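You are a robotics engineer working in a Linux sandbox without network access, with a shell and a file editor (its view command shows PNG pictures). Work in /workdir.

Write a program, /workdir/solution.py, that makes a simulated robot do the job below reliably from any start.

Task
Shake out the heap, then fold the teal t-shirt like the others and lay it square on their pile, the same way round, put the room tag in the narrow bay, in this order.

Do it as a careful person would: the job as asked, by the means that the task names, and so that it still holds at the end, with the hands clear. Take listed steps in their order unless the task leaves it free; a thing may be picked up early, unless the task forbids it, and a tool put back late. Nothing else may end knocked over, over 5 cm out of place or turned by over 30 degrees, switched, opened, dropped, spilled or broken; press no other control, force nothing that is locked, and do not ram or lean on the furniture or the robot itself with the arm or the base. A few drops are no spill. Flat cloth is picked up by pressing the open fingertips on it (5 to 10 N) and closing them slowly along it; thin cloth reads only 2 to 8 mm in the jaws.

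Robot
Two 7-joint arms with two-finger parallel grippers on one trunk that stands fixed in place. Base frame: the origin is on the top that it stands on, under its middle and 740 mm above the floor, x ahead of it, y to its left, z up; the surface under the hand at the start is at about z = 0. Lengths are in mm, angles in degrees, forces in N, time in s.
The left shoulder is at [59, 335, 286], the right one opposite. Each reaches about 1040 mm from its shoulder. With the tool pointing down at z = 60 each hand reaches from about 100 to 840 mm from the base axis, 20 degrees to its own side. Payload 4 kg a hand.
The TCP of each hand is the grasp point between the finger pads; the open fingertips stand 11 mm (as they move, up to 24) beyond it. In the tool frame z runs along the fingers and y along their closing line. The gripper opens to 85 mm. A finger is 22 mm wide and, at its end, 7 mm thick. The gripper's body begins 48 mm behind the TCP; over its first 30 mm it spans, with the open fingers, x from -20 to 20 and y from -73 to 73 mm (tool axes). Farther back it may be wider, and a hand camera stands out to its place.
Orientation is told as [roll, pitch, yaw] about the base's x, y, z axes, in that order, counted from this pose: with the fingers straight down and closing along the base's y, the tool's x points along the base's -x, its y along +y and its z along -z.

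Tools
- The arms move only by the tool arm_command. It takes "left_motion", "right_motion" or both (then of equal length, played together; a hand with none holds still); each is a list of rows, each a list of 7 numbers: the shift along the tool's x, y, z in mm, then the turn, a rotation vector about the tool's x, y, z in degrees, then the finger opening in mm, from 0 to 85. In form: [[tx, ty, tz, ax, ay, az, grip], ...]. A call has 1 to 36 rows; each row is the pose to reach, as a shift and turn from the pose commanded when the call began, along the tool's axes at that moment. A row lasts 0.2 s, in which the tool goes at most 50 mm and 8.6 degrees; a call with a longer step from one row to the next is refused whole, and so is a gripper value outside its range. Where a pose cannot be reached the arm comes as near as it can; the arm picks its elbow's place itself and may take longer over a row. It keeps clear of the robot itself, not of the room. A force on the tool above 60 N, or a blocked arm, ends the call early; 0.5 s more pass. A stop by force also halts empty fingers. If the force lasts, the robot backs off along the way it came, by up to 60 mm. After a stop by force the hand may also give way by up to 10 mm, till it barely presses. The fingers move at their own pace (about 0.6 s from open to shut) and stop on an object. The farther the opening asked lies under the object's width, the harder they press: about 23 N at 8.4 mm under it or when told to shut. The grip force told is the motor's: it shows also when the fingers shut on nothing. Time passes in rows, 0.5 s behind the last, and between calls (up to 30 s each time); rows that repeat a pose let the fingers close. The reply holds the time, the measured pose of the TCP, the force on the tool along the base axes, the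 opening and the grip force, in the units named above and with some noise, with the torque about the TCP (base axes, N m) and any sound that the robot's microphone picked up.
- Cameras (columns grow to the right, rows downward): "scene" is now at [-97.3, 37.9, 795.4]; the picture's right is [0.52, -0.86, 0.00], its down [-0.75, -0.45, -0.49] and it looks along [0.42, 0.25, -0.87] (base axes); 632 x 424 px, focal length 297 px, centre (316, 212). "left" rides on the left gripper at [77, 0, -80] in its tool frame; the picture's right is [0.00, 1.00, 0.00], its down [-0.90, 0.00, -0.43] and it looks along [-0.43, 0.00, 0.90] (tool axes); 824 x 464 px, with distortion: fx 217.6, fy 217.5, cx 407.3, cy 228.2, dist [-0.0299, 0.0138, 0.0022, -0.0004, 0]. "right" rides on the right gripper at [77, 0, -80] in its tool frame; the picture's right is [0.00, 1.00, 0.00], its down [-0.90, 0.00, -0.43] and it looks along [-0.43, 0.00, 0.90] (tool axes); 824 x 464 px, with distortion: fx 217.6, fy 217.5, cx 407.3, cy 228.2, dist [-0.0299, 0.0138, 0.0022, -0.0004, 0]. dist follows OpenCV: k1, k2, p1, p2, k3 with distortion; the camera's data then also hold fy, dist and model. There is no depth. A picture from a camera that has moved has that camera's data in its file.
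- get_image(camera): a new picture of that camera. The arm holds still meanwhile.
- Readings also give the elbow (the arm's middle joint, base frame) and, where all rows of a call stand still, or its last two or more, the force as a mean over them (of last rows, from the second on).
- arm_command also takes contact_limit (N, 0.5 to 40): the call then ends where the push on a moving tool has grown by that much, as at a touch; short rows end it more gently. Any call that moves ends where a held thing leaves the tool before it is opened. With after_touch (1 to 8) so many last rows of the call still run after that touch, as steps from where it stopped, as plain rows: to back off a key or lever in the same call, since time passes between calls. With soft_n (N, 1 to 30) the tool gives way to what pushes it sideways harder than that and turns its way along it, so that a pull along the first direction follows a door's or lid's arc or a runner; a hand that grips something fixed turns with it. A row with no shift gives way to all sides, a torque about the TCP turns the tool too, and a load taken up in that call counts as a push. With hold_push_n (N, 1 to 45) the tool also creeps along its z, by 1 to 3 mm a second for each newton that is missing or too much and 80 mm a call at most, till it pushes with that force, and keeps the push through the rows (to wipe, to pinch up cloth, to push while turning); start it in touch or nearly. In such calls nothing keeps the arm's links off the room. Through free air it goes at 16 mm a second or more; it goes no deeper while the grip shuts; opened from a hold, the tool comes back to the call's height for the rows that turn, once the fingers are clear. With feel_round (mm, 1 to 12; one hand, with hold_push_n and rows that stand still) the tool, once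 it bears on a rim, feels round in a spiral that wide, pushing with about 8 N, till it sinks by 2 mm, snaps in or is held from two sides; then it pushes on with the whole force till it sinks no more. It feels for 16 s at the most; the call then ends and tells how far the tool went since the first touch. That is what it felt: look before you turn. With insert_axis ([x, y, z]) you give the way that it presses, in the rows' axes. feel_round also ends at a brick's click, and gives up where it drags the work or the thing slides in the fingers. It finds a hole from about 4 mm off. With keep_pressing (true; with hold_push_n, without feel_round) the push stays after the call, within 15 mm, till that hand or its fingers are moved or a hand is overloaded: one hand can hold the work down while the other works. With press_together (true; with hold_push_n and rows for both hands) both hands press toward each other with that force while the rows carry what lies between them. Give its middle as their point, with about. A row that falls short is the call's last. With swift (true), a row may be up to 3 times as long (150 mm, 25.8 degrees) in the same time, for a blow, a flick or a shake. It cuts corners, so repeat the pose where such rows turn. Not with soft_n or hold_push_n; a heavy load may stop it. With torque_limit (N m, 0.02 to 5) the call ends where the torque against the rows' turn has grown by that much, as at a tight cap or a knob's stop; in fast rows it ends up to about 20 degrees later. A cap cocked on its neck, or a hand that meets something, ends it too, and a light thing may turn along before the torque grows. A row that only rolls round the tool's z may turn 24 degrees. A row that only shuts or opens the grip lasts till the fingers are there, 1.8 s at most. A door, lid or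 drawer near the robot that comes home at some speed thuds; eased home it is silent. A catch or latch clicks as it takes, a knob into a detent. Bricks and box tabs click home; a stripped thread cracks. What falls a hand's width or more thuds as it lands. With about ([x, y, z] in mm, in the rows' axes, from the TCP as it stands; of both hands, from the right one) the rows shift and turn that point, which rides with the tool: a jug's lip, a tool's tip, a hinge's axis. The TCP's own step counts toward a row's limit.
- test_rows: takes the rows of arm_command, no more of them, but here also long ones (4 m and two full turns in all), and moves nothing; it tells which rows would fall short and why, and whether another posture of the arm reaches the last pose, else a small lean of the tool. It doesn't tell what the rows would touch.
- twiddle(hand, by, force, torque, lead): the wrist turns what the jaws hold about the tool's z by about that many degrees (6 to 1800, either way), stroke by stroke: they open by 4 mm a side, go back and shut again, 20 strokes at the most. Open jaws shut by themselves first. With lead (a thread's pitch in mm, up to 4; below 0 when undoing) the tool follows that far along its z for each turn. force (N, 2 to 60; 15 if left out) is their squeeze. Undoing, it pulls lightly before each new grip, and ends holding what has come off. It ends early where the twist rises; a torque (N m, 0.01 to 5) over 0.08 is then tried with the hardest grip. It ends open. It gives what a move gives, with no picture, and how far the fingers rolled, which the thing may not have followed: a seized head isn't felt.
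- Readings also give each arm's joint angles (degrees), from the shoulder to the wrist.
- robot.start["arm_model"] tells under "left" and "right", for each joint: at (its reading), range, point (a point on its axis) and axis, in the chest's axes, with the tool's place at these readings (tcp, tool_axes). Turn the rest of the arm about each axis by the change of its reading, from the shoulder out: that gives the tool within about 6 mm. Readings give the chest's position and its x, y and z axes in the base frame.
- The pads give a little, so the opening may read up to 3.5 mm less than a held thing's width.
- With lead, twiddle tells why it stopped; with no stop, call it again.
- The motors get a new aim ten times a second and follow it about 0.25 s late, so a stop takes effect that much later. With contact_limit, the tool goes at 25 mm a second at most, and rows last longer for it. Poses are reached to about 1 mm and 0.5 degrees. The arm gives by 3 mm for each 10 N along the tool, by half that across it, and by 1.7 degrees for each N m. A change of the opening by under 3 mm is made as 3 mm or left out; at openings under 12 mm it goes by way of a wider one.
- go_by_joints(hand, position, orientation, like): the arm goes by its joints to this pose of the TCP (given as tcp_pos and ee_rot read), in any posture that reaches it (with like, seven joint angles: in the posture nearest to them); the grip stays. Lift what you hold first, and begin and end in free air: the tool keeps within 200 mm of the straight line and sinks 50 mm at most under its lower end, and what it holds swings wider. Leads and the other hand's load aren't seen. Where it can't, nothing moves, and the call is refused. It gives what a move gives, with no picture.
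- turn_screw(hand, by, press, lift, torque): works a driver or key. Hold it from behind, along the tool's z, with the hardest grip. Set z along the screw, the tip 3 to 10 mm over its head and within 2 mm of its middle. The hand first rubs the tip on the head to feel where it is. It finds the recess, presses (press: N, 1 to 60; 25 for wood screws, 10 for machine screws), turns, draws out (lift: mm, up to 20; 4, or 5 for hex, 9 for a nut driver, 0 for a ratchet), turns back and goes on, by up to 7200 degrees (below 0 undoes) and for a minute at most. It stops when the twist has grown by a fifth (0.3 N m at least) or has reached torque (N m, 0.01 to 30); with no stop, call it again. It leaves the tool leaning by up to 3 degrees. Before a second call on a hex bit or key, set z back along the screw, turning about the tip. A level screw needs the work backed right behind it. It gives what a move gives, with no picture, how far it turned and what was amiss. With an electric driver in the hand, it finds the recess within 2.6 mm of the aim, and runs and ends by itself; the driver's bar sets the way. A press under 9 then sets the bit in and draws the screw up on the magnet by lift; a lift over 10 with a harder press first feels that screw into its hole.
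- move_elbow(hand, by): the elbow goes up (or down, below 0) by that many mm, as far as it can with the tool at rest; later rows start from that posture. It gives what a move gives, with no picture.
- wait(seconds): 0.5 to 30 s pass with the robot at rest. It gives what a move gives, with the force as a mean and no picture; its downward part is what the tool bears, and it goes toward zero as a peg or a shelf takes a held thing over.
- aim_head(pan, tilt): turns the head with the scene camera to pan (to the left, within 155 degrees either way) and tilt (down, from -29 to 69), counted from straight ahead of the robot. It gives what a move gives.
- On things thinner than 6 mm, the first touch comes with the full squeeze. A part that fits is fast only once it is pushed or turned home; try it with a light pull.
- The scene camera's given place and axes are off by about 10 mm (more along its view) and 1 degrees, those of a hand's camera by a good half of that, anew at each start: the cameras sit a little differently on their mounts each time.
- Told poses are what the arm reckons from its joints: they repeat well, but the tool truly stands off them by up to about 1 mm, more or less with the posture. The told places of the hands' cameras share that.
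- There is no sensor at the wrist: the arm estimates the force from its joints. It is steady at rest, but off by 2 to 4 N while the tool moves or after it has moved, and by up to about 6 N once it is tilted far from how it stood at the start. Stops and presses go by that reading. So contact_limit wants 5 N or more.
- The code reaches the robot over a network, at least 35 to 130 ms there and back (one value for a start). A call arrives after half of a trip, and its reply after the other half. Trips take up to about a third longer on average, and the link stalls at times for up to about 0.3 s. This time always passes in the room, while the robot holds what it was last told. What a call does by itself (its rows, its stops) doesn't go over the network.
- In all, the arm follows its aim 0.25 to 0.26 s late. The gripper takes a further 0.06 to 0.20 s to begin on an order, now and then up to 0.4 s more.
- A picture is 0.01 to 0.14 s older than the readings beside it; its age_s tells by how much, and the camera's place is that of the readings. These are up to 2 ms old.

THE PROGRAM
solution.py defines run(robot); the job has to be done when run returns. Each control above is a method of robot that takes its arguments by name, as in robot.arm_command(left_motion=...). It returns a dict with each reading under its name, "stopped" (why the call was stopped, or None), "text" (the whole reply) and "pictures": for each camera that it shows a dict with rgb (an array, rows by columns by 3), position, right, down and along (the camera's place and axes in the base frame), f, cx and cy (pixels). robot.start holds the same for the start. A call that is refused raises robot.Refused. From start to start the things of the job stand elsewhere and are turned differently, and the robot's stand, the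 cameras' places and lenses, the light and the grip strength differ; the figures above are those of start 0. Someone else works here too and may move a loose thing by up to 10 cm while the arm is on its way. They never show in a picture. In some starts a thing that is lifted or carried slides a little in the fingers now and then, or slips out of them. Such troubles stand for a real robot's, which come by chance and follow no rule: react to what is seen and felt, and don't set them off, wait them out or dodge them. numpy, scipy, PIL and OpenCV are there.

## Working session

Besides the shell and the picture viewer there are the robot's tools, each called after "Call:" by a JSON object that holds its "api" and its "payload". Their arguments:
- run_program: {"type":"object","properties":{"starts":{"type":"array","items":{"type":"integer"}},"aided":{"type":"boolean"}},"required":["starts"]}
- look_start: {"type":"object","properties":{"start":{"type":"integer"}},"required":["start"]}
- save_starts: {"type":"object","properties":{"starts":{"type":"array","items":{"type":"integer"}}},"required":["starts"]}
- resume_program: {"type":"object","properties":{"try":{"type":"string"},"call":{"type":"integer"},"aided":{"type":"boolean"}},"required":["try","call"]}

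Start 0 reads:
t: 0.0
left_tcp_pos: [467.1, 552.7, 292.8]
left_ee_rot: [0.0, 0.0, 0.0]
left_contact_force: [0.0, 0.0, 0.0]
left_wrist_torque: [0.0, 0.0, 0.0]
left_width: 85.2
left_finger_force: 0.0
left_joint angles: [-5.6, 24.0, 35.5, 82.3, -14.0, 78.1, -138.4]
left_elbow: [233.0, 353.0, 669.0]
right_tcp_pos: [371.5, 60.5, 329.2]
right_ee_rot: [0.1, 0.1, 0.0]
right_contact_force: [0.0, 0.0, 0.0]
right_wrist_torque: [0.0, 0.0, 0.0]
right_width: 85.2
right_finger_force: 0.1
right_joint angles: [53.8, 26.1, 4.4, 68.4, -2.1, 85.5, 130.3]
right_elbow: [173.9, -183.2, 663.1]
chest position: [-0.0, -0.0, 285.9]
chest axes: [[1.0, 0.0002, 0.0], [-0.0002, 1.0, 0.0], [0.0, 0.0, 1.0]]
head pan, tilt: [31.2, 60.7]
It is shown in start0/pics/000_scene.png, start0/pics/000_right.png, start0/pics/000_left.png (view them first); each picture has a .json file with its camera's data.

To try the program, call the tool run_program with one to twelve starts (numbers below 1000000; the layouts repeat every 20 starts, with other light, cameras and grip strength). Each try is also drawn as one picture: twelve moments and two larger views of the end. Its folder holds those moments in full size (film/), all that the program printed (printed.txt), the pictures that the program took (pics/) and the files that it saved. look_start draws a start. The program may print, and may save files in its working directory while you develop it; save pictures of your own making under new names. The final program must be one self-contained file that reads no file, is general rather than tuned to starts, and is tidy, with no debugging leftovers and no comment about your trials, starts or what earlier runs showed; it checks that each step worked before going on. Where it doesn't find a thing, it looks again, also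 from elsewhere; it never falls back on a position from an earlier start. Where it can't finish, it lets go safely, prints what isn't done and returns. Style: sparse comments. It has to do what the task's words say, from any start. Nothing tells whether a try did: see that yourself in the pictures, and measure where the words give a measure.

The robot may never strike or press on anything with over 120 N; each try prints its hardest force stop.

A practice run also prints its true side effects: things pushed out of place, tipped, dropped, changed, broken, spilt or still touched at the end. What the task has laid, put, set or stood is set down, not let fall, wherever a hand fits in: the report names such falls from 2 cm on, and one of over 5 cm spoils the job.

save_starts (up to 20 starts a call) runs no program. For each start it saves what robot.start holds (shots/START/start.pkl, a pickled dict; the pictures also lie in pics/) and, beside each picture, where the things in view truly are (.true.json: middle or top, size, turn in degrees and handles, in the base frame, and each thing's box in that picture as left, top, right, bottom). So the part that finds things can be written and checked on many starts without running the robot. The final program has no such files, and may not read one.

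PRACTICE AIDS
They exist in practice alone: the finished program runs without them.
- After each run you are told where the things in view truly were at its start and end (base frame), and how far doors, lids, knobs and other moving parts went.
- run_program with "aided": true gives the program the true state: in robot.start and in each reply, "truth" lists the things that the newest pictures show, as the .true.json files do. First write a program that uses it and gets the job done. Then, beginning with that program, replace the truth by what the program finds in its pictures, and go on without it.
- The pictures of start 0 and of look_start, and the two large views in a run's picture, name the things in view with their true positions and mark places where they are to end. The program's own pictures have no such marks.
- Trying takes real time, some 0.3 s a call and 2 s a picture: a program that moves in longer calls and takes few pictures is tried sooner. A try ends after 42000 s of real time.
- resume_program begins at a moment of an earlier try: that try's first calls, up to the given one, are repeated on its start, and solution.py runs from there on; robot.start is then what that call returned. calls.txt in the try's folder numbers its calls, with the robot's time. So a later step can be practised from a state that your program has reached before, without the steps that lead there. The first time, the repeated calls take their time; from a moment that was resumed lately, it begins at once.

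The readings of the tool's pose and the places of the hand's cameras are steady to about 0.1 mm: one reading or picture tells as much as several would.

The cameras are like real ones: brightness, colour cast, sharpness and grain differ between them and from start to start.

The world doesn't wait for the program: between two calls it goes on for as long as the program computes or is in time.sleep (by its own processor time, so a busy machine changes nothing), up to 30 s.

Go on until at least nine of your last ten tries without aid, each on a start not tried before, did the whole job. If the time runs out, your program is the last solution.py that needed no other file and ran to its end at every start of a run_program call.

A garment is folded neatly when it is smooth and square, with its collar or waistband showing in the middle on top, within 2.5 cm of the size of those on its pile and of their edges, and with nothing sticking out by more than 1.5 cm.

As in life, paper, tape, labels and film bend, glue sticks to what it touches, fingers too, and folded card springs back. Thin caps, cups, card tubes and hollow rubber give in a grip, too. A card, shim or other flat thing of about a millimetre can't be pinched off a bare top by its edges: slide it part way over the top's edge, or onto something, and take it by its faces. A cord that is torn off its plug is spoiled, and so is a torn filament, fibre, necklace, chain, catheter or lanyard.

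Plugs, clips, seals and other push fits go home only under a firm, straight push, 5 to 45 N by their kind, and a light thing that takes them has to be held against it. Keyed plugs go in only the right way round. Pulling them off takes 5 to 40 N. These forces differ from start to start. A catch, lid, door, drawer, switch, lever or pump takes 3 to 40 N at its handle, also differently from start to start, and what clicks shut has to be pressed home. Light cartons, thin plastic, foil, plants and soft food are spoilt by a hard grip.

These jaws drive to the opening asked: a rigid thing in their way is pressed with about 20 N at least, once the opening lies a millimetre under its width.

```bash
cd /workdir; ls -laR . | head -50; cat start0/pics/*.json; nproc; free -g; python3 -c "import cv2, numpy, scipy; print(cv2.__version__, numpy.__version__, scipy.__version__)"; pip list 2>/dev/null
```

```text
.:
total 16
drwxr-xr-x  4 agent agent 4096 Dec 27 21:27 .
drwxr-xr-x 22 root  root  4096 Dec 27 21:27 ..
drwxr-xr-x  2 agent agent 4096 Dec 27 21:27 pics
drwxr-xr-x  3 agent agent 4096 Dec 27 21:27 start0

./pics:
total 8
drwxr-xr-x 2 agent agent 4096 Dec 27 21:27 .
drwxr-xr-x 4 agent agent 4096 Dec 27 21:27 ..

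./start0:
total 12
drwxr-xr-x 3 agent agent 4096 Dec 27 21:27 .
drwxr-xr-x 4 agent agent 4096 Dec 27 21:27 ..
drwxr-xr-x 2 agent agent 4096 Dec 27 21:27 pics

./start0/pics:
total 1584
drwxr-xr-x 2 agent agent   4096 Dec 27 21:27 .
drwxr-xr-x 3 agent agent   4096 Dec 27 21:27 ..
-rw-r--r-- 1 agent agent    270 Jan  1  1970 000_left.json
-rw-r--r-- 1 agent agent 546852 Jan  1  1970 000_left.png
-rw-r--r-- 1 agent agent    270 Jan  1  1970 000_right.json
-rw-r--r-- 1 agent agent 609261 Jan  1  1970 000_right.png
-rw-r--r-- 1 agent agent    194 Jan  1  1970 000_scene.json
-rw-r--r-- 1 agent agent 438967 Jan  1  1970 000_scene.png
{"position": [389.8, 554.1, 372.3], "right": [-0.0012, 1.0, 0.0014], "down": [0.9023, 0.0004, 0.4312], "along": [0.4312, 0.0018, -0.9023], "f": 217.6, "cx": 407.3, "cy": 228.2, "fy": 217.5, "dist": [-0.0299, 0.0138, 0.0022, -0.0004, 0], "model": "radial", "age_s": 0.04}{"position": [294.4, 61.1, 409.5], "right": [-0.0007, 1.0, 0.004], "down": [0.9027, -0.0011, 0.4303], "along": [0.4303, 0.0039, -0.9027], "f": 217.6, "cx": 407.3, "cy": 228.2, "fy": 217.5, "dist": [-0.0299, 0.0138, 0.0022, -0.0004, 0], "model": "radial", "age_s": 0.019}{"position": [-97.3, 37.9, 795.4], "right": [0.5182, -0.8553, 0.0], "down": [-0.7457, -0.4518, -0.4898], "along": [0.4189, 0.2538, -0.8718], "f": 297.0, "cx": 316.0, "cy": 212.0, "age_s": 0.033}2
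               total        used        free      shared  buff/cache   available
Mem:               3           0           3           0           0           3
Swap:              0           0           0
4.12.0 2.3.5 1.16.1
```

View /workdir/start0/pics/000_scene.png

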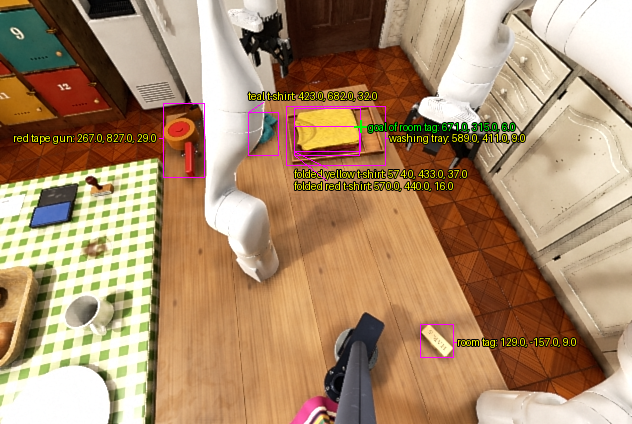

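View /workdir/start0/pics/000_right.png

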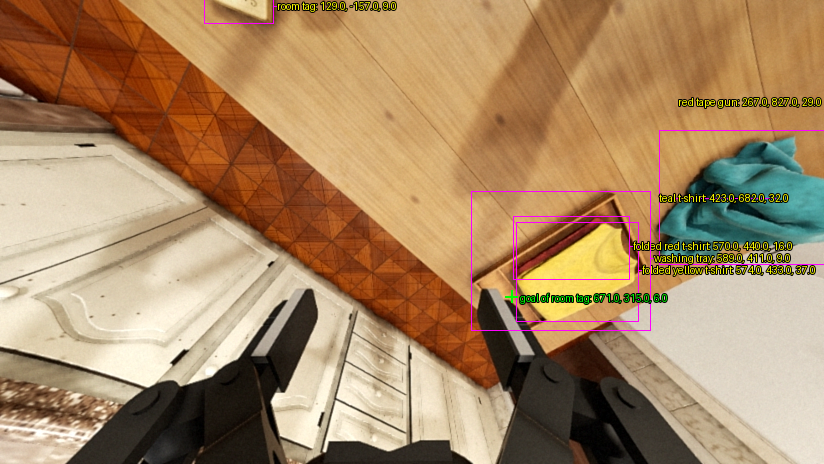

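View /workdir/start0/pics/000_left.png

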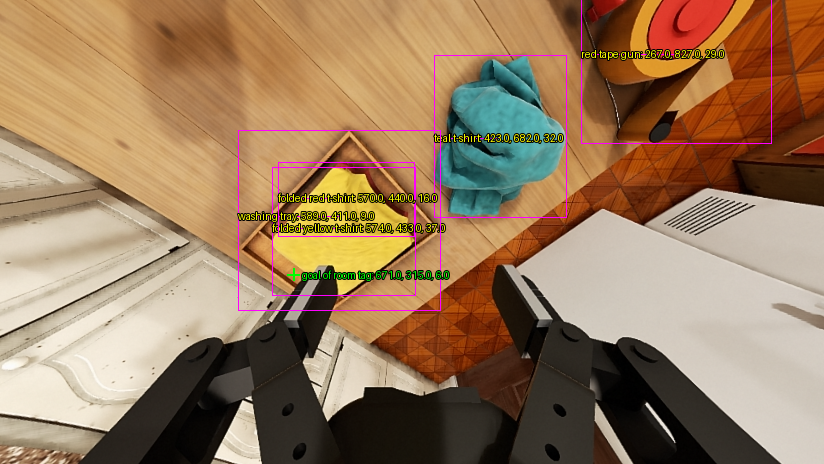

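Call:
{"api": "save_starts", "payload": {"starts": [0,1,2,3,4,5,6,7,8,9,10,11,12,13,14,15,16,17,18,19]}}

```text
shots/0: start.pkl, pics/000_scene.true.json, pics/000_right.true.json, pics/000_left.true.json
shots/1: start.pkl, pics/000_scene.true.json, pics/000_right.true.json, pics/000_left.true.json
shots/2: start.pkl, pics/000_scene.true.json, pics/000_right.true.json, pics/000_left.true.json
shots/3: start.pkl, pics/000_scene.true.json, pics/000_right.true.json, pics/000_left.true.json
shots/4: start.pkl, pics/000_scene.true.json, pics/000_right.true.json, pics/000_left.true.json
shots/5: start.pkl, pics/000_scene.true.json, pics/000_right.true.json, pics/000_left.true.json
shots/6: start.pkl, pics/000_scene.true.json, pics/000_right.true.json, pics/000_left.true.json
shots/7: start.pkl, pics/000_scene.true.json, pics/000_right.true.json, pics/000_left.true.json
shots/8: start.pkl, pics/000_scene.true.json, pics/000_right.true.json, pics/000_left.true.json
shots/9: start.pkl, pics/000_scene.true.json, pics/000_right.true.json, pics/000_left.true.json
shots/10: start.pkl, pics/000_scene.true.json, pics/000_right.true.json, pics/000_left.true.json
shots/11: start.pkl, pics/000_scene.true.json, pics/000_right.true.json, pics/000_left.true.json
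shots/12: start.pkl, pics/000_scene.true.json, pics/000_right.true.json, pics/000_left.true.json
shots/13: start.pkl, pics/000_scene.true.json, pics/000_right.true.json, pics/000_left.true.json
shots/14: start.pkl, pics/000_scene.true.json, pics/000_right.true.json, pics/000_left.true.json
shots/15: start.pkl, pics/000_scene.true.json, pics/000_right.true.json, pics/000_left.true.json
shots/16: start.pkl, pics/000_scene.true.json, pics/000_right.true.json, pics/000_left.true.json
shots/17: start.pkl, pics/000_scene.true.json, pics/000_right.true.json, pics/000_left.true.json
shots/18: start.pkl, pics/000_scene.true.json, pics/000_right.true.json, pics/000_left.true.json
shots/19: start.pkl, pics/000_scene.true.json, pics/000_right.true.json, pics/000_left.true.json
```

```bash
cd /workdir; ls -R shots/0; cat shots/0/pics/000_scene.true.json; echo; python3 -c "
import pickle
d=pickle.load(open('shots/0/start.pkl','rb'))
for k,v in d.items():
    if k=='pictures':
        for c,p in v.items():
            print(c,{a:(b if a!='rgb' else b.shape) for a,b in p.items()})
    else: print(k,':',v)
"
```

```text
shots/0:
pics
start.pkl

shots/0/pics:
000_left.json
000_left.png
000_left.true.json
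000_right.json
000_right.png
000_right.true.json
000_scene.json
000_scene.png
000_scene.true.json
{"time_s": 0.0, "things": [{"name": "teal t-shirt", "centre": [423.0, 682.0, 32.0], "corners": [[534.0, 620.0, 9.0], [528.0, 710.0, 2.0], [305.0, 714.0, 3.0], [312.0, 658.0, 4.0]], "top_z": 111.0, "own_corners": [[364.0, 628.0, 1.0], [415.0, 680.0, 1.0], [523.0, 636.0, 1.0], [331.0, 707.0, 1.0]], "lies_open": 0.2, "neck": [502.0, 717.0, 5.0], "box": [248, 112, 278, 155]}, {"name": "room tag", "centre": [129.0, -157.0, 9.0], "size": [75.0, 32.0, 17.0], "yaw": 73.0, "tilt": 0, "foot_top_z": [0.0, 17.0], "box": [420, 324, 453, 357]}, {"name": "narrow bay", "top": [671.0, 315.0, 6.0], "size": [212.0, 54.0], "yaw": 40.0}, {"name": "folded yellow t-shirt", "centre": [574.0, 433.0, 37.0], "size": [189.0, 229.0, 21.0], "yaw": 41.0, "tilt": 0, "foot_top_z": [27.0, 48.0], "box": [294, 108, 360, 151]}, {"name": "folded red t-shirt", "centre": [570.0, 440.0, 16.0], "size": [189.0, 229.0, 21.0], "yaw": 40.0, "tilt": 0, "foot_top_z": [4.0, 28.0], "box": [294, 126, 359, 155]}, {"name": "washing tray", "centre": [589.0, 411.0, 9.0], "size": [226.0, 320.0, 18.0], "yaw": 40.0, "tilt": 0, "foot_top_z": [0.0, 18.0], "box": [286, 106, 385, 165]}, {"name": "red tape gun", "centre": [267.0, 827.0, 29.0], "size": [307.0, 125.0, 58.0], "yaw": 45.0, "tilt": 0, "foot_top_z": [0.0, 58.0], "handles": [[213.0, 748.0, 29.0]], "box": [163, 103, 204, 177]}]}
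stopped : None
text : t: 0.0
left_tcp_pos: [467.1, 552.7, 292.8]
left_ee_rot: [0.0, 0.0, 0.0]
left_contact_force: [0.0, 0.0, 0.0]
left_wrist_torque: [0.0, 0.0, 0.0]
left_width: 85.2
left_finger_force: 0.0
left_joint angles: [-5.6, 24.0, 35.5, 82.3, -14.0, 78.1, -138.4]
left_elbow: [233.0, 353.0, 669.0]
right_tcp_pos: [371.5, 60.5, 329.2]
right_ee_rot: [0.1, 0.1, 0.0]
right_contact_force: [0.0, 0.0, 0.0]
right_wrist_torque: [0.0, 0.0, 0.0]
right_width: 85.2
right_finger_force: 0.1
right_joint angles: [53.8, 26.1, 4.4, 68.4, -2.1, 85.5, 130.3]
right_elbow: [173.9, -183.2, 663.1]
chest position: [-0.0, -0.0, 285.9]
chest axes: [[1.0, 0.0002, 0.0], [-0.0002, 1.0, 0.0], [0.0, 0.0, 1.0]]
head pan, tilt: [31.2, 60.7]
t : 0.0
left_tcp_pos : [467.1, 552.7, 292.8]
left_ee_rot : [0.0, 0.0, 0.0]
left_contact_force : [0.0, 0.0, 0.0]
left_wrist_torque : [0.0, 0.0, 0.0]
left_width : 85.2
left_finger_force : 0.0
left_joint angles : [-5.6, 24.0, 35.5, 82.3, -14.0, 78.1, -138.4]
left_elbow : [233.0, 353.0, 669.0]
right_tcp_pos : [371.5, 60.5, 329.2]
right_ee_rot : [0.1, 0.1, 0.0]
right_contact_force : [0.0, 0.0, 0.0]
right_wrist_torque : [0.0, 0.0, 0.0]
right_width : 85.2
right_finger_force : 0.1
right_joint angles : [53.8, 26.1, 4.4, 68.4, -2.1, 85.5, 130.3]
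right_elbow : [173.9, -183.2, 663.1]
chest position : [-0.0, -0.0, 285.9]
chest axes : [[1.0, 0.0002, 0.0], [-0.0002, 1.0, 0.0], [0.0, 0.0, 1.0]]
head pan, tilt : [31.2, 60.7]
scene {'position': array([-97.3,  37.9, 795.4]), 'right': array([ 0.5182, -0.8553,  0.    ]), 'down': array([-0.7457, -0.4518, -0.4898]), 'along': array([ 0.4189,  0.2538, -0.8718]), 'f': 297.0, 'cx': 316.0, 'cy': 212.0, 'age_s': 0.033, 'rgb': (424, 632, 3)}
right {'position': array([294.4,  61.1, 409.5]), 'right': array([-7.e-04,  1.e+00,  4.e-03]), 'down': array([ 0.9027, -0.0011,  0.4303]), 'along': array([ 0.4303,  0.0039, -0.9027]), 'f': 217.6, 'cx': 407.3, 'cy': 228.2, 'fy': 217.5, 'dist': array([-0.0299,  0.0138,  0.0022, -0.0004,  0.    ]), 'model': 'radial', 'age_s': 0.019, 'rgb': (464, 824, 3)}
left {'position': array([389.8, 554.1, 372.3]), 'right': array([-0.0012,  1.    ,  0.0014]), 'down': array([9.023e-01, 4.000e-04, 4.312e-01]), 'along': array([ 0.4312,  0.0018, -0.9023]), 'f': 217.6, 'cx': 407.3, 'cy': 228.2, 'fy': 217.5, 'dist': array([-0.0299,  0.0138,  0.0022, -0.0004,  0.    ]), 'model': 'radial', 'age_s': 0.04, 'rgb': (464, 824, 3)}
arm_model : {'left': {'at': [-5.55, 24.04, 35.55, 82.31, -14.01, 78.13, -138.37], 'range': [[-175.0, 175.0], [-126.0, 126.0], [-175.0, 175.0], [2.0, 145.0], [-175.0, 175.0], [-117.0, 117.0], [-175.0, 175.0]], 'point': [[60.0, 330.0, -128.3], [59.5, 335.3, 0.0], [144.2, 350.0, 192.2], [233.3, 353.5, 382.8], [389.6, 484.1, 338.3], [467.2, 552.8, 316.4], [467.3, 552.6, 149.0]], 'axis': [[0.0, 0.0, -1.0], [-0.0968, 0.9953, 0.0], [0.4055, 0.0394, 0.9133], [-0.6072, 0.7584, 0.2368], [0.7314, 0.65, -0.2063], [-0.6643, 0.7475, 0.0], [-0.0004, -0.0004, -1.0]], 'slides': [False, False, False, False, False, False, False], 'tcp': [467.2, 552.6, 6.9], 'tool_axes':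 [[-1.0, 0.0, 0.0004], [0.0, 1.0, -0.0004], [-0.0004, -0.0004, -1.0]]}, 'right': {'at': [53.79, 26.11, 4.44, 68.41, -2.07, 85.5, 130.33], 'range': [[-175.0, 175.0], [-126.0, 126.0], [-175.0, 175.0], [2.0, 145.0], [-175.0, 175.0], [-117.0, 117.0], [-175.0, 175.0]], 'point': [[60.0, -330.0, -128.3], [64.3, -333.2, 0.0], [124.2, -262.2, 188.9], [174.0, -183.4, 377.6], [303.7, -20.9, 361.2], [371.9, 59.7, 353.0], [371.6, 60.1, 185.6]], 'axis': [[0.0, 0.0, 1.0], [-0.8068, 0.5908, 0.0], [-0.26, -0.3551, -0.8979], [-0.7634, 0.645, -0.0341], [-0.6455, -0.7598, 0.0776], [-0.762, 0.6476, 0.002], [0.0009, -0.002, 1.0]], 'slides': [False, False, False, False, False, False, False], 'tcp': [371.5, 60.4, 43.5], 'tool_axes': [[-1.0, 0.0005, 0.0009], [0.0005, 1.0, 0.002], [-0.0009, 0.002, -1.0]]}}
```

```bash
cd /workdir; mkdir -p view; cat > mont.py <<'E'
import pickle,cv2,numpy as np
for g in range(4):
    ims=[]
    for s in range(g*6,min(20,g*6+6)):
        d=pickle.load(open(f'shots/{s}/start.pkl','rb'))
        im=np.ascontiguousarray(d['pictures']['scene']['rgb'][:,:,::-1])
        im=cv2.resize(im,(632,424))
        cv2.putText(im,str(s),(10,30),0,1,(0,0,255),2)
        ims.append(im)
    while len(ims)<6: ims.append(ims[0]*0)
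    cv2.imwrite(f'view/m{g}.png',np.vstack([np.hstack(ims[:3]),np.hstack(ims[3:])]))
E
python3 mont.py
```

```text
(no output)
```

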